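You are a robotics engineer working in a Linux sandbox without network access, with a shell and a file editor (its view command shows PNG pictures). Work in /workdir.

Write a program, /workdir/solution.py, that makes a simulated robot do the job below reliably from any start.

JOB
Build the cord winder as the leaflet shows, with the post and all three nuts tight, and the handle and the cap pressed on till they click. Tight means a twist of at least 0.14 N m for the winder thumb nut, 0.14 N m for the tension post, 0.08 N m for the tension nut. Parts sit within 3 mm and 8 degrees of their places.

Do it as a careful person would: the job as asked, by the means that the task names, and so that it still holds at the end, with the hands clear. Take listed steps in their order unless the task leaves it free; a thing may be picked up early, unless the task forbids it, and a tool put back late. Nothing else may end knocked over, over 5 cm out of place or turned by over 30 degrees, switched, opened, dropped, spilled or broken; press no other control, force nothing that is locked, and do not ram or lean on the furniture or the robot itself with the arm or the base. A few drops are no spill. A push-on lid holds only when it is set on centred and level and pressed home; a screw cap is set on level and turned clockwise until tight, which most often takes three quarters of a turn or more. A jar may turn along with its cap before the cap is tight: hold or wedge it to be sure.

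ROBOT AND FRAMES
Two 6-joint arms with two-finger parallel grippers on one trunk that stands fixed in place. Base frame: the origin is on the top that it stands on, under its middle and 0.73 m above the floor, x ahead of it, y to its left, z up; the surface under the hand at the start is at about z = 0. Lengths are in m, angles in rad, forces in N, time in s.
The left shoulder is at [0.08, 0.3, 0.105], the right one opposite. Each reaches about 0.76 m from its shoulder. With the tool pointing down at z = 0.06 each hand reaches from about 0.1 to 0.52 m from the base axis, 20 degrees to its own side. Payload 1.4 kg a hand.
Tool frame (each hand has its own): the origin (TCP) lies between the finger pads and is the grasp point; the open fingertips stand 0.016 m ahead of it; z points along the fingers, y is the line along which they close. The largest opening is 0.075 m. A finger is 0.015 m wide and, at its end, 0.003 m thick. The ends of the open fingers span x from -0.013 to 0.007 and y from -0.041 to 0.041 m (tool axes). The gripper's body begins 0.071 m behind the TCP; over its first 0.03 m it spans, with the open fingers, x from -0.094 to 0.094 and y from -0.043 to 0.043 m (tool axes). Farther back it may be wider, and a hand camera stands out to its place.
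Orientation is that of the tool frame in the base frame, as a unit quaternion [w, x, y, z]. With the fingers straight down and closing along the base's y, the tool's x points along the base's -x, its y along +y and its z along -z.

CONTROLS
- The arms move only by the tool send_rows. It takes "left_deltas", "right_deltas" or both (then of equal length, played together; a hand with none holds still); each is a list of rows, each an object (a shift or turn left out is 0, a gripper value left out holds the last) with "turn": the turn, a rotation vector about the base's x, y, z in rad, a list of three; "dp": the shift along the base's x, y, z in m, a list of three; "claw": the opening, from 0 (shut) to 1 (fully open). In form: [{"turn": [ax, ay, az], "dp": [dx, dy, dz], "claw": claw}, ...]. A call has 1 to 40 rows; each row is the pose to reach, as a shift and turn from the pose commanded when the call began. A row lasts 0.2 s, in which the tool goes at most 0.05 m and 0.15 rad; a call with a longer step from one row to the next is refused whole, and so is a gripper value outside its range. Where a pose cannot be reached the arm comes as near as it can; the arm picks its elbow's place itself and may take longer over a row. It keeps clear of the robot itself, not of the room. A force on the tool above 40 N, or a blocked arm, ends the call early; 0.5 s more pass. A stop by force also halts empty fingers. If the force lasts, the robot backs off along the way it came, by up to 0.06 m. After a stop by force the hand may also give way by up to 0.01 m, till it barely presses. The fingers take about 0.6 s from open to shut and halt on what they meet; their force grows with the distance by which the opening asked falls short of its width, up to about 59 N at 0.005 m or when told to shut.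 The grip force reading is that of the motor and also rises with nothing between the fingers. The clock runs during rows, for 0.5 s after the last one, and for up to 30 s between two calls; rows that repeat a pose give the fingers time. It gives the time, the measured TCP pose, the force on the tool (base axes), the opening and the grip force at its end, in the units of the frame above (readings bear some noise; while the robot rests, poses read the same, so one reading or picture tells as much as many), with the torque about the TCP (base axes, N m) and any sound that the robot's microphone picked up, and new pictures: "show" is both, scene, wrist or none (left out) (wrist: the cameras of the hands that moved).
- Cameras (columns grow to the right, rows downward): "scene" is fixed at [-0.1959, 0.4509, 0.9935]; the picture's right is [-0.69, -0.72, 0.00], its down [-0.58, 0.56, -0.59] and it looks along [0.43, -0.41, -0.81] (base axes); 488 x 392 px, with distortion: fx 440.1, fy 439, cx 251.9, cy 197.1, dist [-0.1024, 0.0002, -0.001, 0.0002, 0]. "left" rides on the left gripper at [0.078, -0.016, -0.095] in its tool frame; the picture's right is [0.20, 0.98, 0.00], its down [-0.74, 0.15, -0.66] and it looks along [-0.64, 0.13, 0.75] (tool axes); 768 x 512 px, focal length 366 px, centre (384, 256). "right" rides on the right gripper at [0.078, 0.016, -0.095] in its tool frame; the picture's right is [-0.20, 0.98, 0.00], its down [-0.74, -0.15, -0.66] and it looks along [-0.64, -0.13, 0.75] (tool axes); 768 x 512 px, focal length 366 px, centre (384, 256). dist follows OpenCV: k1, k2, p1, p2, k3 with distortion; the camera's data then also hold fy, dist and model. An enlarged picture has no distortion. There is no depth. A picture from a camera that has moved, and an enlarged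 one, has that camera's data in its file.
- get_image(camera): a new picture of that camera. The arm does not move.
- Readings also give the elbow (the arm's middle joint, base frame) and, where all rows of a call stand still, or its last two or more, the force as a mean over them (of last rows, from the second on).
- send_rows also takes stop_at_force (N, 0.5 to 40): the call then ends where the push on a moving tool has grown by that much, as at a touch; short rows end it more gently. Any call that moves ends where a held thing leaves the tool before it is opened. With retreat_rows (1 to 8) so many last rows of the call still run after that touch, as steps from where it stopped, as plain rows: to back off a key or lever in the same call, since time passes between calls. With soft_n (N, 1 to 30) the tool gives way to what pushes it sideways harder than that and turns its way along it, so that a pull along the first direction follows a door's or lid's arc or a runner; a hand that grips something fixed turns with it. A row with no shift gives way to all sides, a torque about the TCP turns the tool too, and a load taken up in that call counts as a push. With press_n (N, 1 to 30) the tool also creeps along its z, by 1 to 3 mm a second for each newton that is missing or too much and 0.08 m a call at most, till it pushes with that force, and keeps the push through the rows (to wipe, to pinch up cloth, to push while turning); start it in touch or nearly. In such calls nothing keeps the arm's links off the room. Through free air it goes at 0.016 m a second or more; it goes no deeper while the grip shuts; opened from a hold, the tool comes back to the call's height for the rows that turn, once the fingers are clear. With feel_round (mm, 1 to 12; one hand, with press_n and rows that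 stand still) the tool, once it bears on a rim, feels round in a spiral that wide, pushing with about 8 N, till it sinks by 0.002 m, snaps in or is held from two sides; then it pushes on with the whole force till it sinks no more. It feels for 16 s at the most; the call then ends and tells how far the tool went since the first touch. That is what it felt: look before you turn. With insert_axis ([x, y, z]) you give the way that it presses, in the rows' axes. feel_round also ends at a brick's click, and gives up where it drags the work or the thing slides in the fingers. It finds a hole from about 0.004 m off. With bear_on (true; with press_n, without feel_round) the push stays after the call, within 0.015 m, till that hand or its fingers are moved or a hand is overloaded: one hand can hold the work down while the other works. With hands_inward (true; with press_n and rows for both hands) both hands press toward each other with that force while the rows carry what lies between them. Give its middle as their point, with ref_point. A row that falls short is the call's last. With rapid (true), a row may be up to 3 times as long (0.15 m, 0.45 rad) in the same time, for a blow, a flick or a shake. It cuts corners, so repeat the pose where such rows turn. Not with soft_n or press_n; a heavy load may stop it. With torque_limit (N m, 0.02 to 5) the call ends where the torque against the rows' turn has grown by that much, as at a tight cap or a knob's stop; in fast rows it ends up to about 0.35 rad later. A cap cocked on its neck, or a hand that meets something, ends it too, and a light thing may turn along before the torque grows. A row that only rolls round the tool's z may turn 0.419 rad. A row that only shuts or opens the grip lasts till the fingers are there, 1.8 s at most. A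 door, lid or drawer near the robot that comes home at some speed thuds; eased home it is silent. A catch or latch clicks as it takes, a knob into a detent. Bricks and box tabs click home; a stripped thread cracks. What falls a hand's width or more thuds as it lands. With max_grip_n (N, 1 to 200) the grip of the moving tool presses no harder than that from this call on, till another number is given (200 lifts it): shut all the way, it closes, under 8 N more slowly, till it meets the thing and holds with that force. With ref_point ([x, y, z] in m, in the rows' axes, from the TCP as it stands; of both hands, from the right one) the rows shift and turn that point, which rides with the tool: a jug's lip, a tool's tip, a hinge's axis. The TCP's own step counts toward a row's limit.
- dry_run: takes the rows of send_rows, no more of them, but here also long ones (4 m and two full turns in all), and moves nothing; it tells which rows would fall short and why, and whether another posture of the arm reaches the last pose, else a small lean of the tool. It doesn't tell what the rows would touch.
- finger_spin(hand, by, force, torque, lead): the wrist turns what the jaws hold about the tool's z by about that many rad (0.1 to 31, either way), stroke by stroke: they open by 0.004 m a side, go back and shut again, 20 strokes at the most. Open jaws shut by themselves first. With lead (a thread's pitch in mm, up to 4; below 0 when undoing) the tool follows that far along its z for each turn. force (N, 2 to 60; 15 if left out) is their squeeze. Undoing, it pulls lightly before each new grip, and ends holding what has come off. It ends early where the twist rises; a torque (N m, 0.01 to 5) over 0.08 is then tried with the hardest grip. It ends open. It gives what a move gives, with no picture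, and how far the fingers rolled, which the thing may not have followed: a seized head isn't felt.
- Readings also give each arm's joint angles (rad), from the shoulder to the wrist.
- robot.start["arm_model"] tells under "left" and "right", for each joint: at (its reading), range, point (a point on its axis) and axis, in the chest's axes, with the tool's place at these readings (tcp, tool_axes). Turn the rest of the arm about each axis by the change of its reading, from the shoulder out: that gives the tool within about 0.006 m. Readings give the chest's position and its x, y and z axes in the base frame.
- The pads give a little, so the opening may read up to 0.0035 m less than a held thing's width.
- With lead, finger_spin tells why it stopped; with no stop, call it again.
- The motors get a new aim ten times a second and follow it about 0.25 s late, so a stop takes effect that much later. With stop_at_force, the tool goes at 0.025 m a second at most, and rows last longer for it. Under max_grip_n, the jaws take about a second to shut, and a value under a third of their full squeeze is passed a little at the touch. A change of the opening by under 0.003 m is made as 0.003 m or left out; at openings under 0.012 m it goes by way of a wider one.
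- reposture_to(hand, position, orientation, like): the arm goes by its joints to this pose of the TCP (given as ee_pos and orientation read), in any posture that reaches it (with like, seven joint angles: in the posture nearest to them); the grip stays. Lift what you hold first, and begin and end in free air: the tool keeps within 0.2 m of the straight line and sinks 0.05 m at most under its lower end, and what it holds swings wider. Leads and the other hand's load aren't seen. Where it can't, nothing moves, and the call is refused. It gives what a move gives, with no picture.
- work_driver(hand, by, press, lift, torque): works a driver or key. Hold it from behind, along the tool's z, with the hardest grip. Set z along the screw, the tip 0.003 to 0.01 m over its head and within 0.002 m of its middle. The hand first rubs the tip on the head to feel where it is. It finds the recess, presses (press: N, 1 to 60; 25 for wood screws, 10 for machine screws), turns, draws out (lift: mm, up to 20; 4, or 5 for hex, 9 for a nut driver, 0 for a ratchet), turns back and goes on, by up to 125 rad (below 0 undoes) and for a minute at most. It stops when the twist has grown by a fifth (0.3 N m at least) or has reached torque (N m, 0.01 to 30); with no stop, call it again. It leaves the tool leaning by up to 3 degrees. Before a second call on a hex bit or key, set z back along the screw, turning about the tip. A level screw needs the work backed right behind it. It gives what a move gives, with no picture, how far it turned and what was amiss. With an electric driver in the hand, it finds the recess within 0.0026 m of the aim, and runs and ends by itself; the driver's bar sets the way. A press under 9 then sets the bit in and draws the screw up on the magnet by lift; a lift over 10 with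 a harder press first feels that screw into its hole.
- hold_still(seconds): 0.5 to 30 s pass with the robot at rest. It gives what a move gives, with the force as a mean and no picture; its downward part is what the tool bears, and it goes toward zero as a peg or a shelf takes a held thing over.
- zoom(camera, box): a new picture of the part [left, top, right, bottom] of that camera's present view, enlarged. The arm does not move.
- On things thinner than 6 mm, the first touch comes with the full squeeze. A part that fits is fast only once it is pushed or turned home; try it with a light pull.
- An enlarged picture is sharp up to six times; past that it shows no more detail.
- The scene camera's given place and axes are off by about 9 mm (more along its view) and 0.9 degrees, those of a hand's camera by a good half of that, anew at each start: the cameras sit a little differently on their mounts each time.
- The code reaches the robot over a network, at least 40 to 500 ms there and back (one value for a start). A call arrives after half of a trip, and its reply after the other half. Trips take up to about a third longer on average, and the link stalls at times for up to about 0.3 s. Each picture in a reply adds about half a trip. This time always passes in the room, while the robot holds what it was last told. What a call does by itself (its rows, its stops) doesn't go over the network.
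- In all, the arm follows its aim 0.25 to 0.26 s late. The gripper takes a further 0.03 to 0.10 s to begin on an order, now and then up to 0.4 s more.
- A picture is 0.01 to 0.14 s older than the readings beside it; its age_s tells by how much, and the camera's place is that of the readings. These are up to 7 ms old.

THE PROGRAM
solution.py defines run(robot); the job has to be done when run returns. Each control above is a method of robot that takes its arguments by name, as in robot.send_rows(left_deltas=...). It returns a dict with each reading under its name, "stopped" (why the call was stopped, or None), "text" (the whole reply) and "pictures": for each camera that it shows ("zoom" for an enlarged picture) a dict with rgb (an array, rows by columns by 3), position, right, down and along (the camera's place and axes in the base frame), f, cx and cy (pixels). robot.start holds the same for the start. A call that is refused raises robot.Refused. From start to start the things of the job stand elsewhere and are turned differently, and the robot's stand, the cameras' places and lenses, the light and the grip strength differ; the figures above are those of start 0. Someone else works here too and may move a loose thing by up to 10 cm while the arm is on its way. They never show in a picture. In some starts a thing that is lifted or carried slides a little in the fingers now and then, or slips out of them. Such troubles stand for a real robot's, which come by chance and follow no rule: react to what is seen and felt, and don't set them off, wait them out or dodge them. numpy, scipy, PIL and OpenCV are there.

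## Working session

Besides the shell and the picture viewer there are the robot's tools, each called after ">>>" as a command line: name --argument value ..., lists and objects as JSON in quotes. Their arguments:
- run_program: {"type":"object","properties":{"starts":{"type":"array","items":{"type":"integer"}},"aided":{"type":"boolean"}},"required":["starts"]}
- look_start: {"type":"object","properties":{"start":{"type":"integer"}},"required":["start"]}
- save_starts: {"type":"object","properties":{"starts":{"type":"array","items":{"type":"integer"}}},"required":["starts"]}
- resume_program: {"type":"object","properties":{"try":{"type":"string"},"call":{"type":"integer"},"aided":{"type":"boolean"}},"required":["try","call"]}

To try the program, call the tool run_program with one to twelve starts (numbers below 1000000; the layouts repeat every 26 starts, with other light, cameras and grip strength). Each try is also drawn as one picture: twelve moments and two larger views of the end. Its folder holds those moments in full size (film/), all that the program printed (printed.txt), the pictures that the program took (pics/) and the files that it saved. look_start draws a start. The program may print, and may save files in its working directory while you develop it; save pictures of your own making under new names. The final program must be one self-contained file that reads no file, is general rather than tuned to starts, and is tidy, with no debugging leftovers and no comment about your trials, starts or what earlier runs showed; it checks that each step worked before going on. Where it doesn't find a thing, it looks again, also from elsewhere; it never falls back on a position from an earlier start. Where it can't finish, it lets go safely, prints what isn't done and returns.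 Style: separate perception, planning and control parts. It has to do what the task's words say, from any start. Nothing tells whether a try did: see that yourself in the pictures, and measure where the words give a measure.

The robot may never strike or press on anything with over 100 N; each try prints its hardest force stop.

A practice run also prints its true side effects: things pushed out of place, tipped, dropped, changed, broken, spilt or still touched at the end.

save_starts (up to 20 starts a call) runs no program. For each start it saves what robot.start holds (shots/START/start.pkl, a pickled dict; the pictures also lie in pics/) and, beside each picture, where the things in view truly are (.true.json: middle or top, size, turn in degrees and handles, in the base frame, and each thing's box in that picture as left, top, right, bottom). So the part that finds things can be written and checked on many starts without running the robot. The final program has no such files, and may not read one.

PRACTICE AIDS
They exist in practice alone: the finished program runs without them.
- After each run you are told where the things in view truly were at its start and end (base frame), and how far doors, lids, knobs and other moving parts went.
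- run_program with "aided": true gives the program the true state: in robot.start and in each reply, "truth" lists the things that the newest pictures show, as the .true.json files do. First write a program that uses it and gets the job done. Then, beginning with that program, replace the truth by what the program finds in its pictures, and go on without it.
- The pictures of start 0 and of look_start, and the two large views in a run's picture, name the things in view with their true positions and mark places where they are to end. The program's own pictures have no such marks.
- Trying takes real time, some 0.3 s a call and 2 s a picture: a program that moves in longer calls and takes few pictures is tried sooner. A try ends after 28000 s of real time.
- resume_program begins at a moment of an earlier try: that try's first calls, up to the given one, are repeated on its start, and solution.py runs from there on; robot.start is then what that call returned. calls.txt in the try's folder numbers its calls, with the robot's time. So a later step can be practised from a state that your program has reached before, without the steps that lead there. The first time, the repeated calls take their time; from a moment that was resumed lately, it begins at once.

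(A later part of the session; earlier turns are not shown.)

```bash
cd /workdir && cat src/e_calibration.py src/f_finding.py
```

```text
# ======================================================================================
# Perception: where the hands truly are
# ======================================================================================

class TrueArm:
    """The true hand and camera of one arm for given readings.

    Its errors: six joint offsets, six amounts of play, four of sag, a step of the base and a step of the hand."""

    PLAY = np.array([3.3, 1.2, 1.2, 1.2, 1.2, 1.2]) * 1e-3
    SPREAD = np.r_[[1.8 * DEG] * 6, [1.2e-3] * 6, [0.5 * DEG] * 4,
                   [3 * MM] * 3, [0.7 * DEG] * 3, [2.5 * MM] * 3, [0.8 * DEG] * 3]

    def __init__(self, side, start):
        self.side, self.kinematics = side, Kinematics(side, start)
        read_hand = self.kinematics.forward(self.kinematics.from_reply(start))
        self.mount = self.read_mount = inv(read_hand) @ Picture(start["pictures"][side]).read_pose
        self.set_errors(np.zeros(len(self.SPREAD)))

    def set_errors(self, errors):
        self.errors = errors
        self.offsets, self.play, self.sag = errors[:6], self.PLAY + errors[6:12], errors[12:16]
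        self.base = shifted(turned(np.eye(4), errors[19:22], self.kinematics.origin), errors[16:19])
        self.tool = nudged(np.eye(4), errors[22:])

    @staticmethod
    def loads(q):
        """Rough shares of the arm's weight on the shoulder, elbow, pitch and swing joints."""
        fore = q[..., 1] + q[..., 2]
        return np.stack([np.sin(q[..., 1]) + np.cos(fore) - 1, np.cos(fore) - 1,
                         np.sin(fore + q[..., 3]), np.sin(q[..., 4])], -1)

    def bend(self, q, lag=0.0):
        """True less read joint angles; lag tells, from -1 to 1, at which end of its play each joint is."""
        bend = np.zeros(q.shape) + self.offsets + self.play * lag
        bend[..., 1:5] += self.sag * self.loads(q)
        return bend

    def links(self, q, lag=0.0):
        return self.base @ self.kinematics.links(q + self.bend(q, lag))

    def hand(self, q, lag=0.0):
        return self.links(q, lag)[..., 5, :, :] @ self.kinematics.TOOL @ self.tool

    def camera(self, q, lag=0.0):
        return self.hand(q, lag) @ self.mount

    def solve(self, T):
        """The readings at which the hand truly has the poses T."""
        q = self.kinematics.inverse(inv(self.base) @ T @ inv(self.tool))
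        return q - self.bend(q - self.offsets)

    def sensitivity(self, q, lag, point):
        """The step of a point that rides with the hand for a change of each error; the first six are the joints'."""
        joints = self.kinematics.jacobian(q + self.bend(q, lag), apply(inv(self.base), point))
        joints = np.kron(np.eye(2), self.base[:3, :3]) @ joints
        hand = self.hand(q, lag)
        return np.hstack([joints, joints * lag, joints[:, 1:5] * self.loads(q), carry(point - self.kinematics.origin),
                          carry(point - hand[:3, 3]) @ np.kron(np.eye(2), hand[:3, :3])])


class Calibration:
    """Both arms' errors and the plate's place, from sightings of the plate and of things that lie level."""

    JOINT_NOISE, STEP_NOISE = 1.2e-3, spread_of(0.25 * MM, 1e-3)

    def __init__(self, start):
        self.arms = {side: TrueArm(side, start) for side in ("right", "left")}
        count = len(TrueArm.SPREAD)
        self.slots = {side: slice(3 + i * count, 3 + (i + 1) * count) for i, side in enumerate(self.arms)}
        self.firmness = np.diag(np.r_[1.0, 1.0, 1.0, TrueArm.SPREAD, TrueArm.SPREAD] ** -2.0)
        self.state, self.covariance = np.zeros(3 + 2 * count), np.linalg.inv(self.firmness)
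        self.mean, self.plate, self.sightings, self.anchored = self.state.copy(), None, [], False

    def add(self, view, fit, level=None):
        """Take in a sighting: of the plate, or of a thing whose frame lies level at that height."""
        if self.plate is None:
            first = view.camera @ fit.pose
            self.mean[:3] = self.state[:3] = *first[:2, 3], azimuth(first[:3, 0])
        self.sightings.append((view.side, view.q, view.lag, fit, level))
        for _ in range(2):
            self.improve()
        if self.anchored:
            self.anchor()

    def anchor(self):
        """Fix the plate's place, so that the world's frame stays as it is, and sum up the sightings so far."""
        self.firmness = np.linalg.inv(self.covariance)
        self.firmness[:3, :3] += np.eye(3) * (not self.anchored) * 1e10
        self.covariance, self.mean = np.linalg.inv(self.firmness), self.state.copy()
        self.sightings, self.anchored = [], True

    def improve(self):
        normal, pull = self.firmness.copy(), self.firmness @ (self.mean - self.state)
        for side, q, lag, fit, level in self.sightings:
            camera = self.arms[side].camera(q, lag)
            seen = camera @ fit.pose
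            place = upright(*self.state[:2], 0, self.state[2]) if level is None else upright(*seen[:2, 3], level, azimuth(seen[:3, 0]))
            J, noise = self.linearised(side, q, lag, seen[:3, 3])
            information = in_axes(camera[:3, :3], fit.information)
            weight = np.linalg.solve(np.eye(6) + information @ noise, information)
            if level is not None:
                free = weight[:, [0, 1, 5]]
                weight = weight - free @ np.linalg.solve(free[[0, 1, 5]] + np.eye(3), free.T)
                J[:, :3] = 0
            miss = difference(seen, place)
            if self.plate is not None:
                leeway = np.linalg.solve(np.eye(6) + weight @ J @ self.covariance @ J.T, weight)
                weight = weight / (1 + miss @ leeway @ miss / 30)
            normal += J.T @ weight @ J
            pull -= J.T @ weight @ miss
        self.covariance = np.linalg.inv(normal)
        self.state = self.state + self.covariance @ pull
        self.plate = upright(*self.state[:2], 0, self.state[2])
        for side, arm in self.arms.items():
            arm.set_errors(self.state[self.slots[side]])

    def linearised(self, side, q, lag, point):
        """How a point seen by a hand moves against the plate with the state, and what no state explains."""
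        J = np.zeros((6, len(self.state)))
        J[:, self.slots[side]] = sensitivity = self.arms[side].sensitivity(q, lag, point)
        J[:, :3] = -carry(point - [*self.state[:2], 0])[:, [0, 1, 5]]
        return J, sensitivity[:, :6] @ sensitivity[:, :6].T * self.JOINT_NOISE ** 2 + self.STEP_NOISE

    def gain(self, side, q):
        """How much a sighting of the plate at these readings would tell."""
        J, noise = self.linearised(side, q, 0.0, self.plate[:3, 3])
        return np.linalg.slogdet(np.eye(6) + np.linalg.solve(noise + spread_of(0.5 * MM, 0.2 * DEG), J @ self.covariance @ J.T))[1]

    def doubt(self, view, point):
        """The covariance, in the camera's axes, of the pose in which a thing at the point will be seen."""
        J, noise = self.linearised(view.side, view.q, view.lag, point)
        return in_axes(view.camera[:3, :3].T, J @ self.covariance @ J.T + noise)


class View:
    """A wide picture from a hand, with the readings at which it was taken."""

    def __init__(self, true_arm, q, lag, gap, picture):
        self.arm, self.side, self.q, self.lag, self.gap, self.picture = true_arm, true_arm.side, q, lag, gap, picture
        self.fingers, self.palm = hand_meshes(round(gap, 4), self.side)

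    @property
    def camera(self):
        return self.arm.camera(self.q, self.lag)

    @property
    def hand_parts(self):
        """The meshes of the hand with their poses in the camera's axes."""
        return [(mesh, inv(self.arm.mount)) for mesh in (self.fingers, self.palm)]

    def hand_mask(self, picture, border):
        mask = np.zeros((picture.height, picture.width), np.uint8)
        for mesh, T in self.hand_parts:
            picture.paint(mask, mesh, T)
        return cv2.dilate(mask, np.ones((2 * border + 1,) * 2)) > 0

    def from_above(self, image, grid, z=0.0):
        """An image of this view's size, laid on the level z; zero where it does not reach."""
        camera = inv(self.camera)
        K = np.array([[self.picture.f, 0, self.picture.centre[0]], [0, self.picture.f, self.picture.centre[1]], [0, 0, 1]])
        H = K @ np.c_[camera[:3, 1] * grid.pitch, camera[:3, 0] * grid.pitch, apply(camera, [*grid.corner, z])]
        laid = cv2.warpPerspective(image, H, grid.shape[::-1], flags=cv2.INTER_LINEAR | cv2.WARP_INVERSE_MAP)
        laid[grid.x * camera[2, 0] + grid.y * camera[2, 1] + z * camera[2, 2] + camera[2, 3] < 0.05] = 0
        return laid

    def pixels(self, points):
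        return self.picture.project(apply(inv(self.camera), points))

    def on_level(self, pixels, z):
        camera = self.camera
        rays = self.picture.rays(pixels) @ camera[:3, :3].T
        return camera[:3, 3] + rays * (z - camera[2, 3]) / np.minimum(rays[..., 2:], -1e-3)


def fit_mount(views):
    """Where a camera sits on its hand, from the fingers' edges in several of its views."""
    prior, spread = inv(views[0].arm.read_mount), spread_of([4 * MM, 4 * MM, 9 * MM], 0.5 * DEG)
    hinge = carry(prior[:3, 3])
    spread = hinge @ spread @ hinge.T

    def refit(view, T, reaches):
        return fit_edges(view.picture, view.fingers, T, prior, spread, [(view.palm, T)], reaches)

    shifts = lattice(*(np.arange(-span, span + 0.1, pitch) * MM for span, pitch in ((12, 1), (12, 1), (27, 2))))
    guesses = []
    for view in views:
        edges = Edges(view.picture, view.fingers, prior, [(view.palm, prior)], 120)
        maps = [cv2.blur(cv2.dilate(m, np.ones((3, 3))), (5, 5)) for m in view.picture.edge_maps()]
        score = sum(sample(maps[k], view.picture.project(point + shifts))
                    for point, k in zip(apply(prior, edges.points), direction_bins(edges.drawn(prior)[1])))
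        guesses += [refit(view, shifted(prior, shifts[i]), (8, 6, 4, 2.5)).pose for i in np.argsort(-score)[[0, 4]]]
    best = max(guesses, key=lambda T: sum(refit(view, T, (2,)).support for view in views))
    fits = [refit(view, best, (5, 3, 2, 2)) for view in views]
    information = sum(fit.information for fit in fits) + np.linalg.inv(spread)
    pull = sum((fit.information + np.linalg.inv(spread) / len(fits)) @ difference(fit.pose, best) for fit in fits)
    return inv(nudged(best, np.linalg.solve(information, pull))), np.mean([fit.support for fit in fits])


# ======================================================================================
# Perception: finding the fixtures and the parts
# ======================================================================================

SEARCH_GRID = Grid(5 * MM)


class Thing:
    """A shape at a place in the world; a part has a kind, too."""

    def __init__(self, mesh, T, kind=None):
        self.mesh, self.pose, self.kind = mesh, T, kind

    @property
    def middle(self):
        return apply(self.pose, self.mesh.centre)


def hiding(view, things, point, radius):
    """The hand and the things that may hide something within a radius of a point, with their poses in the camera's axes."""
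    eye, back = view.camera[:3, 3], inv(view.camera)
    sight = np.linspace(point, eye, 24)
    near = [thing for thing in things if thing.mesh.distance(apply(inv(thing.pose), sight)).min() < radius + 8 * MM]
    return view.hand_parts + [(thing.mesh, back @ thing.pose) for thing in near]


def tone_slopes(view, weights, z):
    """Seen from above, which way a mix of the tones rises at each cell, with a length of at most one."""
    clear = ~view.hand_mask(view.picture, 8)
    tone = view.from_above(cv2.blur(view.picture.tones() @ np.float32(weights), (3, 3)), SEARCH_GRID, z)
    known = cv2.erode(view.from_above(clear.astype(np.float32), SEARCH_GRID, z), np.ones((5, 5))) > 0.99
    slopes = np.array(np.gradient(cv2.GaussianBlur(tone, (0, 0), 1.2)))
    return slopes / np.sqrt((slopes ** 2).sum(0) + 0.02 ** 2) * known, known


def outline_search(views, sides, weights, z, yaws, count):
    """The likeliest level poses of a thing whose sides, each two ends and a weight, have more of a tone to their left."""
    slopes, known = (sum(part) for part in zip(*(tone_slopes(view, weights, z) for view in views)))
    slopes = (slopes / np.maximum(known, 1)).astype(np.float32)
    points = np.vstack([np.linspace(a, b, int(np.linalg.norm(np.subtract(b, a)) / 2)) * MM for a, b, _ in sides])
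    lefts = np.vstack([np.tile(weight * unit([a[1] - b[1], b[0] - a[0]]), (int(np.linalg.norm(np.subtract(b, a)) / 2), 1))
                       for a, b, weight in sides])
    half = int(np.linalg.norm(points, axis=1).max() / SEARCH_GRID.pitch) + 2
    found = []
    for yaw in yaws:
        R = rot(yaw * EZ)[:2, :2]
        kernels = np.zeros((2 * half + 1, 2 * half + 1, 2), np.float32)
        np.add.at(kernels, tuple(np.round(points @ R.T / SEARCH_GRID.pitch).astype(int).T + half), lefts @ R.T)
        score = sum(cv2.filter2D(slopes[i], -1, kernels[..., i], borderType=cv2.BORDER_CONSTANT) for i in range(2))
        cell = np.unravel_index(score.argmax(), score.shape)
        found.append((score[cell] / len(points), upright(SEARCH_GRID.x[cell], SEARCH_GRID.y[cell], 0, yaw)))
    return sorted(found, key=lambda item: -item[0])[:count]


def box_sides(half_x, half_y):
    corners = [(half_x, half_y), (-half_x, half_y), (-half_x, -half_y), (half_x, -half_y)]
    return [(corners[i - 1], corners[i], 1) for i in range(4)]


def fit_in_view(view, mesh, place, spread, reaches, picture=None, others=(), count=400):
    """Fit a mesh that is thought to be at a place in the world; spread is in the camera's axes."""
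    T = inv(view.camera) @ place
    return fit_edges(picture or view.picture, mesh, T, T, spread, [*view.hand_parts, *others], reaches, count)


def find_plate(view):
    """The plate's fit in a view whose pose may be off by some degrees, or None."""
    spread = in_axes(view.camera[:3, :3].T, spread_of(20 * MM, 4 * DEG))
    middle = pose([-PLATE.centre[0], 0, 0])
    places = outline_search([view], box_sides(142.7, 47.9), [0, 0, -1], PLATE_TOP * MM, np.arange(0, 180, 4) * DEG, 2)
    fits = [fit_in_view(view, PLATE, place @ upright(0, 0, 0, turn) @ middle, spread, (16, 12, 8, 5, 3, 2, 2), count=600)
            for score, place in places for turn in (0, np.pi) if score > 0.2]
    return max((fit for fit in fits if fit.support > 0.55 and fit.visible > 0.5),
               key=lambda fit: fit.support * fit.visible, default=None)


def sight_plate(calibration, view, others=()):
    """Improve the calibration with the plate's edges in a view. Tells whether they were found."""
    plate = calibration.plate
    doubt = None if plate is None else calibration.doubt(view, plate[:3, 3])
    if doubt is None or np.trace(doubt[:3, :3]) > (9 * MM) ** 2:
        fit = find_plate(view)
        if fit is not None and plate is not None:
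            miss = difference(fit.pose, inv(view.camera) @ plate)
            fit = fit if miss @ np.linalg.solve(doubt + spread_of(4 * MM, DEG), miss) < 40 else None
    else:
        pixels = 3 * np.sqrt(np.trace(doubt[:2, :2])) * view.picture.f / np.linalg.norm(plate[:3, 3] - view.camera[:3, 3])
        reaches = np.geomspace(np.clip(pixels, 5, 18), 2, 5)
        fit = fit_in_view(view, PLATE, plate, 9 * doubt, reaches, others=others, count=800)
    if fit is None or fit.support < 0.5 or fit.visible < 0.15:
        return False
    calibration.add(view, fit)
    return True


def find_board(views):
    """The board's pose, or None."""
    best, most = None, 0.0
    for score, place in outline_search(views, box_sides(92.3, 112.7), [0, 1, 1], BOARD_TOP * MM, np.arange(0, 180, 4) * DEG, 3):
        for view in sorted(views, key=lambda view: np.linalg.norm(view.pixels(place[:3, 3]) - view.picture.centre))[:3]:
            spread = in_axes(view.camera[:3, :3].T, spread_of([10 * MM, 10 * MM, 3 * MM], [0.5 * DEG, 0.5 * DEG, 4 * DEG]))
            fits = [fit_in_view(view, BOARD, place @ upright(0, 0, 0, turn), spread, (12, 8, 5, 3, 2, 2), count=600)
                    for turn in (0, np.pi)]
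            fit = max(fits, key=lambda fit: fit.support)
            if score > 0.15 and fit.support > 0.4 and fit.visible > 0.6 and fit.support * fit.visible > most:
                best, most = view.camera @ fit.pose, fit.support * fit.visible
    return None if best is None else upright(*best[:2, 3], 0, azimuth(best[:3, 0]))


def find_leaflet(views):
    """The pose of the leaflet's stand, from its white face against the table, or None."""
    rim = np.array([(x, 0, 0, 1) for x in np.linspace(-195, 195, 14)]
                   + [(side * 211, y, -side, 0) for side in (1, -1) for y in np.linspace(20, 160, 5)])
    images = [(view, view.picture.tones() @ np.float32([1, 0, -2]), view.hand_mask(view.picture, 8)) for view in views]

    def scores(places, offset):
        poses = hinged(twist(EZ), places[:, 2])
        poses[:, :2, 3] = places[:, :2]
        pairs = np.vstack([np.c_[rim[:, :2] + sign * offset * rim[:, 2:], np.zeros(len(rim))] for sign in (1, -1)]) * MM
        points = apply_each(poses @ LEAFLET_FACE, pairs).astype(np.float32)
        total, count = 0.0, 1e-3
        for view, whiteness, hand in images:
            pixels = view.pixels(points)
            u, v = np.clip(pixels, 0, view.picture.bounds[1]).astype(int).transpose(2, 0, 1)
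            seen = np.logical_and(*np.split(view.picture.contains(pixels) & ~hand[v, u], 2, axis=1))
            total = total + seen * np.tanh(np.subtract(*np.split(whiteness[v, u], 2, axis=1)) / 0.4)
            count = count + seen
        return (total / np.maximum(count, 1)).mean(1)

    found = []
    for yaw in np.arange(-155, -24, 5) * DEG:
        places = lattice(np.arange(0.3, 0.8, 0.02), np.arange(-0.5, 0.5, 0.02), [yaw])
        merit = scores(places, 20)
        found.append((merit.max(), places[merit.argmax()]))
    refined = []
    for _, place in sorted(found, key=lambda item: -item[0])[:4]:
        for offset in (12, 6, 4):
            steps = np.linspace(-1.5, 1.5, 7) * offset
            places = place + lattice(steps * MM, steps * MM, steps * 0.25 * DEG)
            merit = scores(places, offset)
            place = places[merit.argmax()]
        refined.append((merit.max(), place))
    merit, (x, y, yaw) = max(refined, key=lambda item: item[0])
    return upright(x, y, 0, yaw) if merit > 0.4 else None


def coarse_pitch(mesh):
    return np.clip(mesh.size / 34, 0.25 * MM, 0.9 * MM)


def fit_closely(picture, mesh, T, prior, spread, others):
    """Fit a part whose pose T is right within about two millimetres; all is in the camera's axes."""
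    for pitch, reaches in ((coarse_pitch(mesh), (6, 4, 3)), (coarse_pitch(mesh) / 2.4, (5, 3.5, 2.5, 2.5))):
        window = picture.around(apply(T, mesh.centre), mesh.size + 10 * pitch, pitch)
        fit = fit_edges(window, mesh, T, prior, spread, others, reaches, 300)
        T = fit.pose
    return fit


def turns_to_try(kind, T):
    """The turns about the vertical that give a part in the pose T a new look."""
    if abs(T[2, 2]) > 0.98:
        steps = {0: 1, 18: 4, 60: 8, 180: 12, 360: 56}[round(kind.period / DEG)]
        return np.arange(steps) * kind.period / steps
    return full_circle(24)[:12 if kind.reversible else 24]


def level_under(things, point):
    """The height of the plate or the board at a point, or else of the table."""
    for mesh, top in ((PLATE, PLATE_TOP), (BOARD, BOARD_TOP)):
        for thing in things:
            if thing.mesh is mesh and mesh.distance(apply(inv(thing.pose), [[*point[:2], 5 * MM]]))[0] < 0:
                return top * MM
    return 0.0


def along_sight(view, T, point, rise):
    """T moved along the line of sight through a point till it lies higher by rise."""
    sight = point - view.camera[:3, 3]
    return shifted(T, sight * rise / min(sight[2], -0.02))


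def resting_guesses(view, kind, point, things):
    """The poses in which a part could rest with its middle on the line of sight through a point."""
    for rest in kind.rests:
        T = shifted(rest, point - apply(rest, kind.mesh.centre))
        raised = along_sight(view, T, point, BOARD_TOP * MM - kind.bottom(T))
        T = along_sight(view, T, point, level_under(things, apply(raised, kind.mesh.centre)) - kind.bottom(T))
        yield from hinged(twist(EZ, apply(T, kind.mesh.centre)), turns_to_try(kind, T)) @ T


def at_rest(view, kind, T, things):
    """The resting pose that is next to T as the view sees it, or None."""
    down = -T[2, :3]
    rest = min(kind.rests, key=lambda rest: kind.apart(down, -rest[2, :3]))
    if kind.apart(down, -rest[2, :3]) > 10 * DEG:
        return None
    face = -rest[2, :3]
    if not kind.sides:
        face = np.r_[unit(down[:2]) * np.linalg.norm(face[:2]), abs(face[2]) * np.sign(down[2]) if kind.reversible else face[2]]
    middle = apply(T, kind.mesh.centre)
    T = turned(T, swing_between(T[:3, :3] @ face, -EZ), middle)
    raised = along_sight(view, T, middle, BOARD_TOP * MM - kind.bottom(T))
    levels = {level_under(things, apply(raised, kind.mesh.centre)), level_under(things, middle)}
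    level = min(levels, key=lambda level: abs(level - kind.bottom(T)))
    return along_sight(view, T, middle, level - kind.bottom(T))


def fit_part(view, picture, kind, T, things):
    """Fit a part near a pose in the world, resting on level ground unless the picture says otherwise."""
    back, R = inv(view.camera), view.camera[:3, :3].T
    others = hiding(view, things, apply(T, kind.mesh.centre), kind.mesh.size)
    fit = fit_closely(picture, kind.mesh, back @ T, back @ T, spread_of(8 * MM, 12 * DEG), others)
    rest = at_rest(view, kind, view.camera @ fit.pose, things)
    if rest is not None:
        spread = in_axes(R, spread_of([5 * MM, 5 * MM, 1.2 * MM], [0.6 * DEG, 0.6 * DEG, 10 * DEG]))
        level = fit_closely(picture, kind.mesh, back @ rest, back @ rest, spread, others)
        if level.support > fit.support - 0.08:
            return level
    return fit


def search_part(view, picture, kind, point, radius, things, tries=3):
    """The best fit of a part in any pose within a radius of a point."""
    back, mesh, pitch = inv(view.camera), kind.mesh, coarse_pitch(kind.mesh) * 1.3
    window = picture.around(apply(back, point), mesh.size + radius, pitch)
    others = hiding(view, things, point, mesh.size)
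    pixels = int(radius * window.f / apply(back, point)[2])
    found = sorted((slide_search(window, mesh, back @ T, pixels, others) for T in resting_guesses(view, kind, point, things)),
                   key=lambda item: -item[0])
    return max((fit_part(view, picture, kind, view.camera @ T, things) for _, T in found[:tries]), key=lambda fit: fit.support)


def refit_part(view, picture, part, radius, things):
    """Fit a part that should be within a radius of where it was, and turned much as it was."""
    back, pitch = inv(view.camera), coarse_pitch(part.mesh) * 1.3
    window = picture.around(apply(back, part.middle), part.mesh.size + radius, pitch)
    pixels = int(radius * window.f / apply(back, part.middle)[2])
    _, T = slide_search(window, part.mesh, back @ part.pose, pixels, hiding(view, things, part.middle, part.mesh.size))
    return fit_part(view, picture, part.kind, shifted(part.pose, apply(view.camera @ T, part.mesh.centre) - part.middle), things)


def fit_load(view, picture, kind, hand):
    """Fit a part between the fingers, given the pose that the hand should have in the part's frame."""
    to_camera = inv(view.arm.mount)
    prior = to_camera @ inv(hand)
    hinge = carry(prior[:3, 3] - apply(to_camera, Grasp.PAD))
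    spread = hinge @ in_axes(to_camera[:3, :3], spread_of([2 * MM, 0.3 * MM, 2 * MM], [0.5 * DEG, 3 * DEG, 0.5 * DEG])) @ hinge.T
    spread += in_axes(prior[:3, :3], spread_of(0, [0, 0, 6 * DEG]))
    fit = fit_closely(picture, kind.mesh, prior, prior, spread, view.hand_parts)
    return fit
```

```bash
cd /workdir && cat src/g_planning.py src/h_control.py
```

```text
# ======================================================================================
# Planning: free space, routes, grasps and places
# ======================================================================================

class Room:
    """The table and everything that is known to stand on it."""

    HORIZON = 30 * MM

    def __init__(self, things=()):
        self.things = list(things)

    def without(self, *things):
        return Room(thing for thing in self.things if thing not in things)

    def gaps(self, centres, radii, horizon):
        """The gap between each sphere and the nearest thing, as far as a horizon."""
        gaps, radii = np.full(len(centres), horizon), np.broadcast_to(radii, len(centres))
        squares = np.einsum("ij,ij->i", centres, centres)
        for thing in self.things:
            middle, reach = thing.middle, thing.mesh.size + horizon
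            near = np.flatnonzero(squares - 2 * np.einsum("ij,j->i", centres, middle) + middle @ middle < (radii + reach) ** 2)
            if len(near):
                distances = thing.mesh.distance(apply(inv(thing.pose), centres[near])) - radii[near]
                gaps[near] = np.minimum(gaps[near], distances)
        return gaps

    def clearance(self, spheres):
        """For each set of spheres (x, y, z, radius), the least gap to the table or a thing."""
        gaps = self.gaps(spheres[..., :3].reshape(-1, 3), spheres[..., 3].ravel(), self.HORIZON).reshape(spheres.shape[:-1])
        return np.minimum(gaps, spheres[..., 2] - spheres[..., 3]).min(-1)


def placed_spheres(poses, spheres):
    centres = apply_each(poses, spheres[:, :3])
    return np.concatenate([centres, np.broadcast_to(spheres[:, 3:], (*centres.shape[:-1], 1))], -1)


class Body:
    """One arm in the room, with its fingers at some gap and perhaps a load, given as spheres in the hand's frame."""

    LEVERS = np.array([0.45, 0.45, 0.4, 0.25, 0.2, 0.14])
    HIGH = np.array([-0.2, 0.12, -0.12, 0.0])
    MARGIN, JOINT_MARGIN = 16 * MM, 0.04

    def __init__(self, arm, room, gap, load=None):
        self.arm, self.room = arm, room
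        self.spheres = hand_spheres(gap) if load is None else np.vstack([hand_spheres(gap), load])

    def clearance(self, q):
        links = self.arm.links(q)
        spheres = [placed_spheres(links[..., i, :, :], group) for i, group in ARM_SPHERES.items()]
        return self.room.clearance(np.concatenate([*spheres, placed_spheres(self.arm.hand(q), self.spheres)], -2))

    def reaches(self, q):
        return self.arm.kinematics.margin(q) > self.JOINT_MARGIN

    def approach_cost(self, hands, lift, needed=0.0):
        """What it costs to come down on each of the hand's poses from a lift above; infinite where it cannot be done."""
        lifts = np.r_[0, np.arange(6 * MM, lift, 12 * MM), lift]
        q = self.arm.solve(np.stack([shifted(hands, height * EZ) for height in lifts], 1))
        margins = self.arm.kinematics.margin(q).min(1)
        costs, able = np.full(len(hands), np.inf), margins > self.JOINT_MARGIN
        if able.any():
            able[able] = self.clearance(q[able, 0]) > needed
        if able.any():
            gaps = self.clearance(q[able, 1:]).min(1)
            tight = np.maximum(1 - gaps / (7 * MM), 0)
            costs[able] = np.where(gaps > needed, 0.1 / margins[able] + 4 * tight ** 2, np.inf)
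        return costs

    def length(self, path):
        return np.linalg.norm(np.diff(path, axis=0) * self.LEVERS, axis=1).sum()

    def is_free(self, a, b, ends):
        """Whether the joints can run straight from a to b; near the route's ends the gap may be as small as there."""
        q = np.linspace(a, b, int(self.length([a, b]) / (12 * MM)) + 2)
        needed = np.full(len(q), self.MARGIN)
        for end, gap in ends:
            needed = np.minimum(needed, gap - MM + 0.15 * np.linalg.norm((q - end) * self.LEVERS, axis=1))
        return (self.clearance(q) >= needed).all()

    def ways_out(self, q, ends):
        """Free ways from q: straight up, and from there on toward the folded pose."""
        ways, rise = [], [q]
        for lift in (0, 30, 60, 100):
            top = self.arm.solve(shifted(self.arm.hand(q), lift * MM * EZ)) if lift else q
            if lift and not (self.reaches(top) and self.is_free(rise[-1], top, ends)):
                break
            rise = [q, top] if lift else rise
            ways.append(rise)
            for share in (0.35, 0.7, 1.0):
                folded = top + share * np.r_[0, self.HIGH - top[1:5], 0]
                if not self.is_free(top, folded, ends):
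                    break
                ways.append([*rise, folded])
        return ways

    def route(self, start, goal):
        """Joint angles to pass through, the goal included, or None."""
        ends = [(q, self.clearance(q)) for q in (start, goal)]
        if self.is_free(start, goal, ends):
            return [goal]
        outs, ins = (self.ways_out(q, ends) for q in (start, goal))
        pairs = sorted(((a, b) for a in outs for b in ins),
                       key=lambda pair: self.length([*pair[0], *pair[1][::-1]]) + 0.03 * (len(pair[0]) + len(pair[1])))
        for a, b in pairs[:30] + pairs[30::4]:
            if self.is_free(a[-1], b[-1], ends):
                return [*a[1:], *b[::-1]]
        random = np.random.default_rng(0)
        for _ in range(150):
            a, b = (ways[random.integers(len(ways))] for ways in (outs, ins))
            via = (a[-1] + b[-1]) / 2 + random.normal(0, [0.3, 0.3, 0.3, 0.4, 0.5, 1.0])
            if self.reaches(via) and self.is_free(a[-1], via, ends) and self.is_free(via, b[-1], ends):
                return [*a[1:], via, *b[::-1]]
        return None


class Grasp:
    """A pose of the hand in a part's frame, and the width of the part between the fingers."""

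    PAD = np.array([0, 0, 10 * MM])
    ROOM_TO_TAKE, ROOM_TO_LEAVE, OVER_GROUND = (13 * MM, 7 * MM), 6 * MM, 1.5 * MM

    def __init__(self, kind, hand, width, cost=0.0):
        self.kind, self.hand, self.width, self.cost = kind, hand, width, cost

    @property
    def lean(self):
        """The angle between the fingers and the part's downward axis."""
        return np.pi - tilt_of(self.hand)

    @property
    def load(self):
        return placed_spheres(inv(self.hand), self.kind.skin)

    @property
    def key(self):
        """The same for grasps that differ only by a turn that the part allows."""
        rows = self.hand[:3] if self.kind.sides else self.hand[2]
        return (self.width, *np.round(rows * [30, 30, 30, 500]).ravel())


def closing_directions(part, waist):
    R = part.pose[:3, :3]
    if part.kind.sides:
        directions = [R @ heading(angle * DEG) for angle in part.kind.sides[waist]]
        return [d for d in directions if abs(d[2]) < 0.5]
    level = np.cross(R[:, 2], EZ)
    if np.linalg.norm(level) > 0.55:
        return [unit(level), -unit(level)]
    directions = [unit(np.cross(R[:, 2], heading(angle))) for angle in full_circle(24)]
    return [d for d in directions if abs(d[2]) < 0.3]


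def grasps_of(part):
    """The ways in which the fingers fit round a part as it lies."""
    kind, T, grasps = part.kind, part.pose, []
    back, ground, rise = inv(T), kind.bottom(T), T[2, 2]
    for waist, (radius, low, high) in enumerate(kind.waists):
        heights = [low + 6 * MM] if rise > 0.8 else [high - 6 * MM] if rise < -0.8 else np.linspace(low + 5 * MM, high - 3 * MM, 3)
        for closing in closing_directions(part, waist):
            down = -T[:3, 2] * np.sign(rise) if abs(rise) > 0.8 else unit(closing * closing[2] - EZ)
            for lean in np.array([0, 8, 16, 24, 32, 37, 41, 45, -8, -16, -24, -32, -37]) * DEG:
                along = rot(closing * lean) @ down
                R = np.c_[np.cross(closing, along), closing, along]
                for height in heights:
                    hand = back @ pose(apply(T, height * EZ) - R @ Grasp.PAD, R)
                    if rise > 0.6:
                        hand = shifted(hand, max(low - apply(hand, FINGER_TIP)[:, 2].min(), 0) * EZ)
                    lowest = apply(T @ hand, FINGER_TIP)[:, 2].min() - abs(closing[2]) * (radius + 8 * MM)
                    hand = shifted(hand, max(ground + Grasp.OVER_GROUND - lowest, 0) * back[:3, 2])
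                    grasps.append(Grasp(kind, hand, 2 * radius, 2.0 * waist + (lean / (50 * DEG)) ** 2 + 6 * abs(closing[2])))
    return grasps


class Taking:
    """A grasp that an arm can come down on, with the gap to which it opens."""

    LIFT = 35 * MM

    def __init__(self, arm, grasp, gap, cost):
        self.arm, self.grasp, self.gap, self.cost = arm, grasp, gap, cost


def takings_of(arm, room, part, grasps):
    """The grasps that the arm can make, the cheapest first."""
    found = []
    for width in {grasp.width for grasp in grasps}:
        waiting = [grasp for grasp in grasps if grasp.width == width]
        for extra, spare in enumerate(Grasp.ROOM_TO_TAKE):
            if not waiting:
                break
            gap = min(width + spare, FULL_OPENING)
            hands = part.pose @ np.array([grasp.hand for grasp in waiting])
            costs = Body(arm, room.without(part), gap).approach_cost(hands, Taking.LIFT)
            costs[part.mesh.distance(placed_spheres(inv(part.pose) @ hands, hand_spheres(gap))[..., :3].reshape(-1, 3))
                  .reshape(len(hands), -1).min(1) < 1.5 * MM] = np.inf
            found += [Taking(arm, g, gap, g.cost + cost + 1.5 * extra) for g, cost in zip(waiting, costs) if cost < np.inf]
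            waiting = [g for g, cost in zip(waiting, costs) if cost > 2]
    return sorted(found, key=lambda taking: taking.cost)


class Goal:
    """Poses in which a part may be left, each with a cost, and the lift from which it has to come down on them."""

    def __init__(self, poses, costs, lift, steepest=np.pi):
        self.poses, self.costs, self.lift, self.steepest = poses, np.broadcast_to(costs, len(poses)), lift, steepest

    def best(self, arm, room, grasp):
        """The cost and the pose of the best way to leave a part so held."""
        hands = self.poses @ grasp.hand
        leans = np.pi - tilt_of(hands)
        costs = self.costs + 2 * (leans / (50 * DEG)) ** 2
        costs[(leans > 65 * DEG) | (grasp.lean > self.steepest)] = np.inf
        open_ways = costs < np.inf
        if open_ways.any():
            costs[open_ways] += Body(arm, room, grasp.width + Grasp.ROOM_TO_LEAVE).approach_cost(hands[open_ways], self.lift)
        return costs.min(), self.poses[costs.argmin()]


def free_spots(room, ground, arms, part, count=6):
    """Roomy places within the outline of ground points that all the arms reach with ease, and their costs."""
    faces = ConvexHull(ground[:, :2]).equations
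    spots = lattice(np.arange(0.1, 0.62, 0.02), np.arange(-0.56, 0.57, 0.02), [8 * MM])
    spots = spots[(spots[:, :2] @ faces[:, :2].T + faces[:, 2]).max(1) < 0]
    gaps = room.gaps(spots, np.linalg.norm(part.mesh.vertices[:, :2], axis=1).max(), 70 * MM)
    costs = np.where(gaps > 14 * MM, (1 - gaps / (70 * MM)) ** 2 * 6, np.inf) + np.linalg.norm(spots - part.middle, axis=1)
    for arm in arms:
        costs += ((np.linalg.norm((spots - arm.kinematics.origin)[:, :2], axis=1) - 0.31) / 0.12) ** 4
    chosen = []
    while len(chosen) < count and costs.min() < 12:
        chosen.append((spots[costs.argmin()] * [1, 1, 0], costs.min()))
        costs[np.linalg.norm(spots - spots[costs.argmin()], axis=1) < 0.05] = np.inf
    return chosen


def table_goal(grasp, spots, rests):
    """Leaving a part on the table in one of some resting poses, or so near it that it drops into it."""
    kind, closing, poses, costs = grasp.kind, grasp.hand[:3, 1], [], []
    downs = [-rest[2, :3] for rest in rests]
    if not kind.sides:
        tilts = [tilt_of(rest) for rest in rests] + [np.pi - tilt_of(rest) for rest in rests if kind.reversible]
        downs = [rot(unit(closing * [1, 1, 0]) * sign * tilt) @ -EZ for tilt in tilts for sign in ((1, -1) if np.sin(tilt) > 0.1 else (1,))]
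    for down in downs:
        if abs(down @ closing) > 0.2:
            continue
        for slack in (0, 4, -4, 8, -8) if angle_between(down, grasp.hand[:3, 2]) > 35 * DEG else (0,):
            T = kind.grounded(pose(rotation=rot(swing_between(rot(closing * slack * DEG) @ down, -EZ))), 0.0)
            T = shifted(T, -apply(T, kind.mesh.centre) * [1, 1, 0])
            for spot, cost in spots:
                poses += list(shifted(hinged(twist(EZ), full_circle(12)) @ T, spot))
                costs += [cost + (slack / 5) ** 2] * 12
    return Goal(np.array(poses or [np.eye(4)]), costs or np.inf, Taking.LIFT)


def plan_transfer(arm, room, part, goal_for, takings):
    """The cheapest of the takings, counting the way to leave the part; goal_for gives the Goal for a grasp."""
    best, least, known, rest = None, np.inf, {}, room.without(part)
    for taking in takings:
        if taking.cost >= least:
            break
        key = taking.grasp.key
        if key not in known:
            known[key] = goal_for(taking.grasp).best(arm, rest, taking.grasp)[0]
        if taking.cost + known[key] < least:
            best, least = taking, taking.cost + known[key]
    return least, best


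def random_postures(arm, count=20000):
    """Joint angles with the hand well over the table and its camera looking down."""
    low, high = [-2.0, -0.7, -0.6, -1.7, -0.9, -1.95], [2.0, 0.9, 0.8, -0.08, 0.9, 1.95]
    q = np.random.default_rng(1).uniform(low, high, (count, 6))
    hands = np.concatenate([arm.hand(batch) for batch in np.array_split(q, 20)])
    return q[(hands[:, 2, 3] > 0.09) & (hands[:, 2, 3] < 0.42) & ((hands @ arm.mount)[:, 2, 2] < -0.45)]


def sharpness(view, q, points):
    """For each posture and point, the pixels to a millimetre of table; zero where the hand's camera would not see it."""
    cameras = view.arm.camera(q)
    seen = apply_each(inv(cameras), points)
    pixels = view.picture.project(seen)
    u, v = np.clip(pixels, 0, view.picture.bounds[1]).astype(int).transpose(2, 0, 1)
    clear = view.picture.contains(pixels, 20) & (seen[..., 2] > 0.05) & ~view.hand_mask(view.picture, 16)[v, u]
    distances = np.linalg.norm(seen, axis=-1)
    steepness = (cameras[:, None, 2, 3] - points[:, 2]) / distances
    return clear * (steepness > 0.45) * view.picture.f * MM / distances * np.sqrt(np.abs(steepness))


def viewing_postures(body, start, point, radius, avoid=()):
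    """Joint angles that give a near, slanting and unhindered view of a point, the best first."""
    arm = body.arm
    lean, side, roll, ahead, depth = lattice([-0.25, 0, 0.25, 0.5, 0.8], [-0.3, 0, 0.3], np.linspace(-1.9, 1.9, 9),
                                             [0, 0.04], [0.1, 0.14, 0.2]).T
    hands = upright(*point, azimuth(point - arm.kinematics.origin)) @ hinged(twist(EY), -lean) @ hinged(twist(EX), side)
    hands = hands @ hinged(twist(EZ), roll) @ pose(rotation=Kinematics.TOOL[:3, :3])
    hands[:, :3, 3] -= hands[:, :3, 0] * ahead[:, None] + hands[:, :3, 2] * depth[:, None]
    q = arm.solve(hands)
    able = body.reaches(q) & (hands[:, 2, 3] > 0.095)
    q, sights = q[able], (hands[able] @ arm.mount)[:, :3, 3] - point
    distances, directions = np.linalg.norm(sights, axis=1), unit(sights)
    costs = (np.arccos(directions[:, 2]) / (36 * DEG) - 1) ** 2 * 3 + 8 * distances + np.linalg.norm((q - start) * Body.LEVERS, axis=1)
    for direction in avoid:
        costs += 4 * np.maximum(directions @ direction - 0.5, 0)
    lines = point + directions[:, None] * np.linspace(radius + 12 * MM, 0.17, 12)[:, None]
    gaps = body.room.gaps(lines.reshape(-1, 3), 0.0, Room.HORIZON).reshape(-1, 12).min(1)
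    return q[np.argsort(costs + 3 * np.maximum(1 - gaps / min(radius, 15 * MM), 0))]


def first_reachable(body, start, postures, tries=12):
    """The route to the first of the postures that is clear of everything and can be got to, or None."""
    for batch in np.array_split(postures, len(postures) // 60 + 1):
        for q in batch[body.clearance(batch) > Body.MARGIN + 4 * MM] if len(batch) else ():
            route, tries = body.route(start, q), tries - 1
            if route or not tries:
                return route
    return None


# ======================================================================================
# Control: the arms
# ======================================================================================

class Trouble(Exception):
    """A step did not go as planned; the job looks again and tries anew."""


class Arm:
    """Moves one arm by its joints, making up for their friction, and keeps what it last read."""

    DRAG = np.array([4.5, 8.5, 9.0, 6.0, 6.0, 6.0]) * 1e-3
    STIFFNESS = np.array([100.0, 120.0, 100.0, 10.0, 10.0, 10.0])
    ROW_SHIFT, ROW_TURN, ROWS = 0.048, 0.145, 40

    def __init__(self, robot, model):
        self.robot, self.model, self.side, self.kinematics = robot, model, model.side, model.kinematics
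        self.q, self.lag, self.reply = self.kinematics.from_reply(robot.start), np.zeros(6), robot.start
        self.aim, self.way = None, np.zeros(6)

    @property
    def gap(self):
        return self.reply[self.side + "_finger_gap"]

    @property
    def hand(self):
        return self.model.hand(self.q, self.lag)

    def read(self, reply, path=()):
        """Take in a reply; the joints are taken to have come there along the path."""
        q = self.kinematics.from_reply(reply)
        trail = np.array([self.q, *path]) if len(path) else np.array([self.q, q])
        steps = np.diff(trail, axis=0)
        share = np.abs(steps) + 1e-9
        for step in steps + (q - trail[-1]) * share / share.sum(0):
            self.lag = np.clip(self.lag - step / TrueArm.PLAY, -1, 1)
        self.q, self.reply = q, reply

    def reposture(self, q):
        """Let the robot go to the joint angles by itself, which also makes its command known."""
        T = self.kinematics.forward(q)
        x, y, z, w = Rotation.from_matrix(T[:3, :3]).as_quat()
        self.read(self.robot.reposture_to(hand=self.side, position=T[:3, 3].tolist(), orientation=[w, x, y, z]))
        self.aim, self.way = np.array(q), np.zeros(6)

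    def command(self, aims, path=(), claw=None, **options):
        """Send joint commands as rows, splitting the steps that are too long."""
        if self.aim is None:
            self.reposture(self.q)
        rows, last = [], self.aim
        for aim in np.clip(aims, self.kinematics.lower + 0.004, self.kinematics.upper - 0.004):
            step = difference(self.kinematics.forward(aim), self.kinematics.forward(last))
            count = int(max(np.linalg.norm(step[:3]) / self.ROW_SHIFT, np.linalg.norm(step[3:]) / self.ROW_TURN)) + 1
            rows, last = [*rows, *np.linspace(last, aim, count + 1)[1:]], aim
        sounds = ""
        while rows:
            origin = self.kinematics.forward(self.aim)
            steps = [difference(T, origin) for T in self.kinematics.forward(np.array(rows[:self.ROWS]))]
            count = next((i for i, step in enumerate(steps) if np.linalg.norm(step[3:]) > 2.9), len(steps))
            deltas = [{"dp": step[:3].tolist(), "turn": step[3:].tolist()} for step in steps[:count]]
            if claw is not None:
                deltas[0]["claw"] = float(np.clip(claw / FULL_OPENING, 0, 1))
            reply = self.robot.send_rows(**{self.side + "_deltas": deltas}, **options)
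            self.aim, rows, sounds = rows[count - 1], rows[count:], sounds + reply["text"]
            if reply["stopped"]:
                self.read(reply)
                self.aim = None
                raise Trouble(f"the {self.side} arm was stopped: {reply['stopped']}")
        self.read(reply, path)
        return sounds

    def follow(self, path, push=0.0, **options):
        """Run through readings, one for each row, each joint commanded ahead by its friction."""
        aims, last = [], self.q
        for q in path:
            moving = np.abs(q - last) > 4e-4
            self.way, last = np.where(moving, np.sign(q - last), self.way), np.where(moving, q, last)
            aims.append(q + self.way * self.DRAG + push)
        return self.command(np.array(aims), path, **options)

    def move(self, waypoints, speed=1.0, **options):
        """Run the joints straight from one waypoint to the next, slowing down at each."""
        path, last = [], self.q
        for q in waypoints:
            poses = self.kinematics.forward(np.linspace(last, q, 9))
            steps = np.array([difference(b, a) for a, b in zip(poses, poses[1:])])
            rows = 8 * max(np.linalg.norm(steps[:, :3], axis=1).max() / 0.042, np.linalg.norm(steps[:, 3:], axis=1).max() / 0.13)
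            path += [last + share * (q - last) for share in eased(rows / speed)]
            last = q
        return self.follow(path, **options)

    def line(self, goal, pace):
        """Readings that take the true hand straight to a pose, by about pace metres a row."""
        start = self.model.hand(self.q)
        step = difference(goal, start)
        rows = max(np.linalg.norm(step[:3]) / pace, np.linalg.norm(step[3:]) / 0.12)
        path = self.model.solve(np.array([nudged(start, share * step) for share in eased(rows)]))
        if self.kinematics.margin(path).min() < 0:
            raise Trouble(f"the {self.side} arm cannot reach that far")
        return path

    def glide(self, goal, pace=15 * MM, **options):
        return self.follow(self.line(goal, pace), **options)

    def wound(self, point, force=(0, 0, 0), moment=(0, 0, 0)):
        """By how much the joints' commands must lead for the hand to exert a force at a point, and a moment."""
        torques = self.model.sensitivity(self.q, self.lag, point)[:, :6].T @ np.r_[force, moment]
        return torques / self.STIFFNESS

    def trim(self, point, target, tolerance, tries=6):
        """Bring a point of the hand's frame over a target, moving only the wrist, whose steps are the finest."""
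        for _ in range(tries):
            now = apply(self.hand, point)
            if np.linalg.norm((target - now)[:2]) < tolerance:
                break
            step = np.zeros(6)
            step[3:5] = np.linalg.solve(self.model.sensitivity(self.q, self.lag, now)[:2, 3:5], (target - now)[:2])
            step[np.abs(step) < 0.45 * tolerance / Body.LEVERS] = 0
            self.way = np.sign(step)
            self.command([self.q + step + self.way * (self.DRAG + TrueArm.PLAY * (self.way * self.lag + 1))])

    def set_gap(self, gap):
        self.command([self.q if self.aim is None else self.aim], claw=gap, max_grip_n=200)

    def grip(self, force):
        self.command([self.q if self.aim is None else self.aim], claw=0.0, max_grip_n=force)

    def view(self):
        reply = self.robot.get_image(camera=self.side)
        return View(self.model, self.q, self.lag, self.gap, Picture(reply["pictures"][self.side]))

    def enlarged(self, view, point, radius):
        """An enlarged picture of what lies within a radius of a point."""
        seen = apply(inv(view.camera), point)
        size = np.array([view.picture.width, view.picture.height])
        half = np.clip(view.picture.f * radius / max(seen[2], 0.03), 43, 255) * np.array([1.5, 1])
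        middle = np.clip(view.picture.project(seen), half, size - half)
        reply = self.robot.zoom(camera=self.side, box=np.r_[middle - half, middle + half].astype(int).tolist())
        return Picture(reply["pictures"]["zoom"])


def eased(rows):
    """The shares of a way at the ends of about so many rows, beginning and ending slowly."""
    count = int(np.ceil(rows + 2.2)) if rows > 0.8 else 1 + int(rows > 0.3)
    paces = np.minimum(np.minimum(np.arange(1, count + 1) * 0.45, np.arange(count, 0, -1) ** 1.5 * 0.17), 1)
    return np.cumsum(paces) / paces.sum()
```

```bash
cd /workdir && cat src/i_rig.py src/j_skills.py; ls start0 start0/pics
```

```text
# ======================================================================================
# Control: getting about and looking
# ======================================================================================

class Rig:
    """Both arms in the room. One of them works at a time, while the other is parked."""

    # Joint angles of the right arm, mirrored for the left one.
    PARKED = np.array([0, -0.45, 0.4, -0.1, 0, 0])
    FIRST_VIEWS = np.array([[0.3, -0.2, -0.1, -0.1, 0.6, -1.9], [0.75, -0.55, 0.45, -0.1, 0, 0],
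                            [1.05, -0.4, 0.2, -0.15, -0.6, 1.9], [0.55, -0.35, 0.1, -0.15, -0.8, 1.9]])

    def __init__(self, robot):
        self.calibration = Calibration(robot.start)
        self.arms = {side: Arm(robot, model) for side, model in self.calibration.arms.items()}
        self.room = Room([Thing(POLE, np.eye(4))] + [Thing(SHOULDER, upright(*arm.kinematics.origin[:2])) for arm in self.arms.values()])
        self.postures = {side: random_postures(arm.model) for side, arm in self.arms.items()}
        self.working, self.last_view = None, {}

    @staticmethod
    def sided(arm, q):
        return q * (1 if arm.side == "right" else np.array([-1, 1, 1, 1, -1, -1]))

    def other(self, arm):
        return self.arms["left" if arm.side == "right" else "right"]

    def room_of(self, arm):
        """The room with the other arm parked in it."""
        return Room([*self.room.things, Thing(FOLDED_ARM, upright(*self.other(arm).kinematics.origin[:2]))])

    def body(self, arm, gap=0.0, load=None, without=()):
        return Body(arm.model, self.room_of(arm).without(*without), max(gap, arm.gap), load)

    def use(self, arm):
        if self.working not in (None, arm):
            self.park(self.working)
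        self.working = arm

    def park(self, arm):
        self.travel(arm, self.PARKED)
        self.working = None

    def travel(self, arm, q, gap=None, load=None, without=()):
        """Go to joint angles by a free route, setting the fingers to a gap on the way."""
        route = self.body(arm, gap or 0.0, load, without).route(arm.q, q)
        if route is None:
            raise Trouble(f"there is no free way for the {arm.side} arm")
        arm.move(route, claw=gap)

    def look(self, arm):
        self.last_view[arm.side] = view = arm.view()
        return view

    def fold(self):
        for arm in self.arms.values():
            arm.reposture(self.PARKED)

    def first_views(self, arm):
        """Look over the middle of the table from near the shoulder, and find where the camera sits on the hand."""
        views = []
        self.use(arm)
        for q, gap in zip(self.sided(arm, self.FIRST_VIEWS), (30 * MM, 15 * MM, FULL_OPENING, 15 * MM)):
            self.travel(arm, q, gap)
            views.append(self.look(arm))
        arm.model.mount, support = fit_mount(views)
        if support < 0.35:
            raise Trouble(f"the {arm.side} camera does not show its fingers")
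        return views

    def calibrate(self, arm, count):
        """Look at the plate from the postures that tell most about the arm."""
        plate, postures, views = self.calibration.plate, self.postures[arm.side], []
        outline = apply(plate, lattice(np.linspace(-150, 120, 6), [-45, 45], [PLATE_TOP]) * MM)
        quality = sharpness(self.last_view[arm.side], postures, outline)
        worth = np.sqrt(np.minimum(quality, 1.3).mean(1)) * ((quality > 0).mean(1) > 0.7)
        choice = np.argsort(-worth * np.random.default_rng(2).uniform(0.7, 1, len(worth)))[:min(300, (worth > 0).sum())]
        self.use(arm)
        choice = choice[self.body(arm).clearance(postures[choice]) > Body.MARGIN + 4 * MM][:80]
        for _ in range(min(count, len(choice))):
            choice = np.array(sorted(choice, key=lambda i: -worth[i] * self.calibration.gain(arm.side, postures[i])))
            route = first_reachable(self.body(arm), arm.q, postures[choice])
            if route is None:
                break
            arm.move(route)
            choice = choice[np.abs(postures[choice] - route[-1]).max(1) > 0.01]
            views.append(self.look(arm))
            sight_plate(self.calibration, views[-1])
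        return views

    def look_at(self, arm, point, radius, avoid=()):
        """Bring the camera near a point, looking from none of the directions to avoid. Gives the view, or None."""
        self.use(arm)
        body = self.body(arm)
        route = first_reachable(body, arm.q, viewing_postures(body, arm.q, point, radius, avoid))
        if route is None:
            return None
        arm.move(route)
        return self.look(arm)


# ======================================================================================
# Control: taking, leaving and fitting parts
# ======================================================================================

class Hold:
    """A part in a hand."""

    def __init__(self, rig, arm, part, grasp):
        self.rig, self.arm, self.part, self.kind, self.grasp = rig, arm, part, part.kind, grasp

    @classmethod
    def take(cls, rig, part, taking):
        """Go over a part, look at it once more, come down, grip it and lift it."""
        arm, grasp = rig.arms[taking.arm.side], taking.grasp
        rig.use(arm)
        rig.travel(arm, arm.model.solve(shifted(part.pose @ grasp.hand, Taking.LIFT * EZ)), taking.gap)
        view = rig.look(arm)
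        picture = arm.enlarged(view, part.middle, part.mesh.size + 8 * MM)
        fit = refit_part(view, picture, part, 5 * MM, rig.room.without(part).things)
        if fit.support < 0.3:
            raise Trouble(f"the {part.kind.name} is not where it was")
        part.pose = view.camera @ fit.pose
        goal = part.pose @ grasp.hand
        arm.glide(shifted(goal, 22 * MM * EZ))
        arm.trim(Grasp.PAD, apply(goal, Grasp.PAD), 1.5 * MM, 2)
        arm.glide(goal, 7 * MM)
        for _ in range(3):
            miss = apply(goal, Grasp.PAD) - apply(arm.hand, Grasp.PAD)
            if np.linalg.norm(miss[:2]) < 1.8 * MM and miss[2] > -1.2 * MM:
                break
            arm.glide(shifted(goal, 0.3 * miss))
        arm.grip(part.kind.squeeze)
        hold = cls(rig, arm, part, Grasp(part.kind, centred(inv(part.pose) @ arm.hand), grasp.width))
        if not hold.is_held():
            hold.let_go(Taking.LIFT)
            raise Trouble(f"the fingers did not close on the {part.kind.name}")
        rig.room.things.remove(part)
        arm.glide(shifted(arm.hand, Taking.LIFT * EZ), 10 * MM)
        return hold

    @property
    def pose(self):
        return self.arm.hand @ inv(self.grasp.hand)

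    def is_held(self):
        return -4.5 * MM < self.arm.gap - self.grasp.width < 2.5 * MM

    def look(self):
        """Find how the part sits between the fingers. Gives the view."""
        view = self.rig.look(self.arm)
        picture = self.arm.enlarged(view, apply(self.pose, self.part.mesh.centre), self.part.mesh.size + 6 * MM)
        fit = fit_load(view, picture, self.kind, self.grasp.hand)
        if fit.support > 0.25:
            self.grasp = Grasp(self.kind, inv(self.arm.model.mount @ fit.pose), self.grasp.width)
        return view

    def carry_over(self, goal):
        """Carry the part to the lift above the best pose of a goal. Gives that pose."""
        cost, T = goal.best(self.arm.model, self.rig.room_of(self.arm), self.grasp)
        if cost == np.inf:
            raise Trouble(f"the {self.kind.name} cannot be left as it is held")
        self.rig.travel(self.arm, self.arm.model.solve(shifted(T, goal.lift * EZ) @ self.grasp.hand), load=self.grasp.load)
        return T

    def glide(self, T, pace=15 * MM, **options):
        return self.arm.glide(T @ self.grasp.hand, pace, **options)

    def let_go(self, lift):
        self.part.pose = self.pose
        self.arm.way[:] = 0
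        self.arm.command([self.arm.q])
        self.arm.set_gap(min(self.grasp.width + Grasp.ROOM_TO_LEAVE + MM, FULL_OPENING))
        self.arm.glide(shifted(self.arm.hand, lift * EZ), 10 * MM)
        if self.part not in self.rig.room.things:
            self.rig.room.things.append(self.part)

    def set_down(self, goal):
        T = self.carry_over(goal)
        self.look()
        self.glide(shifted(T, 5 * MM * EZ))
        self.glide(shifted(T, -2 * MM * EZ), 3 * MM)
        self.let_go(Taking.LIFT)


def centred(hand):
    """The hand's pose in a part's frame once the fingers have brought the part's axis midway between them."""
    pad = apply(hand, Grasp.PAD)
    hand = turned(hand, swing_between(hand[:3, 1], hand[:3, 1] * [1, 1, 0]), pad)
    return shifted(hand, -(pad @ hand[:3, 1]) * hand[:3, 1])
start0:
pics

start0/pics:
000_left.json
000_left.png
000_right.json
000_right.png
000_scene.json
000_scene.png
```

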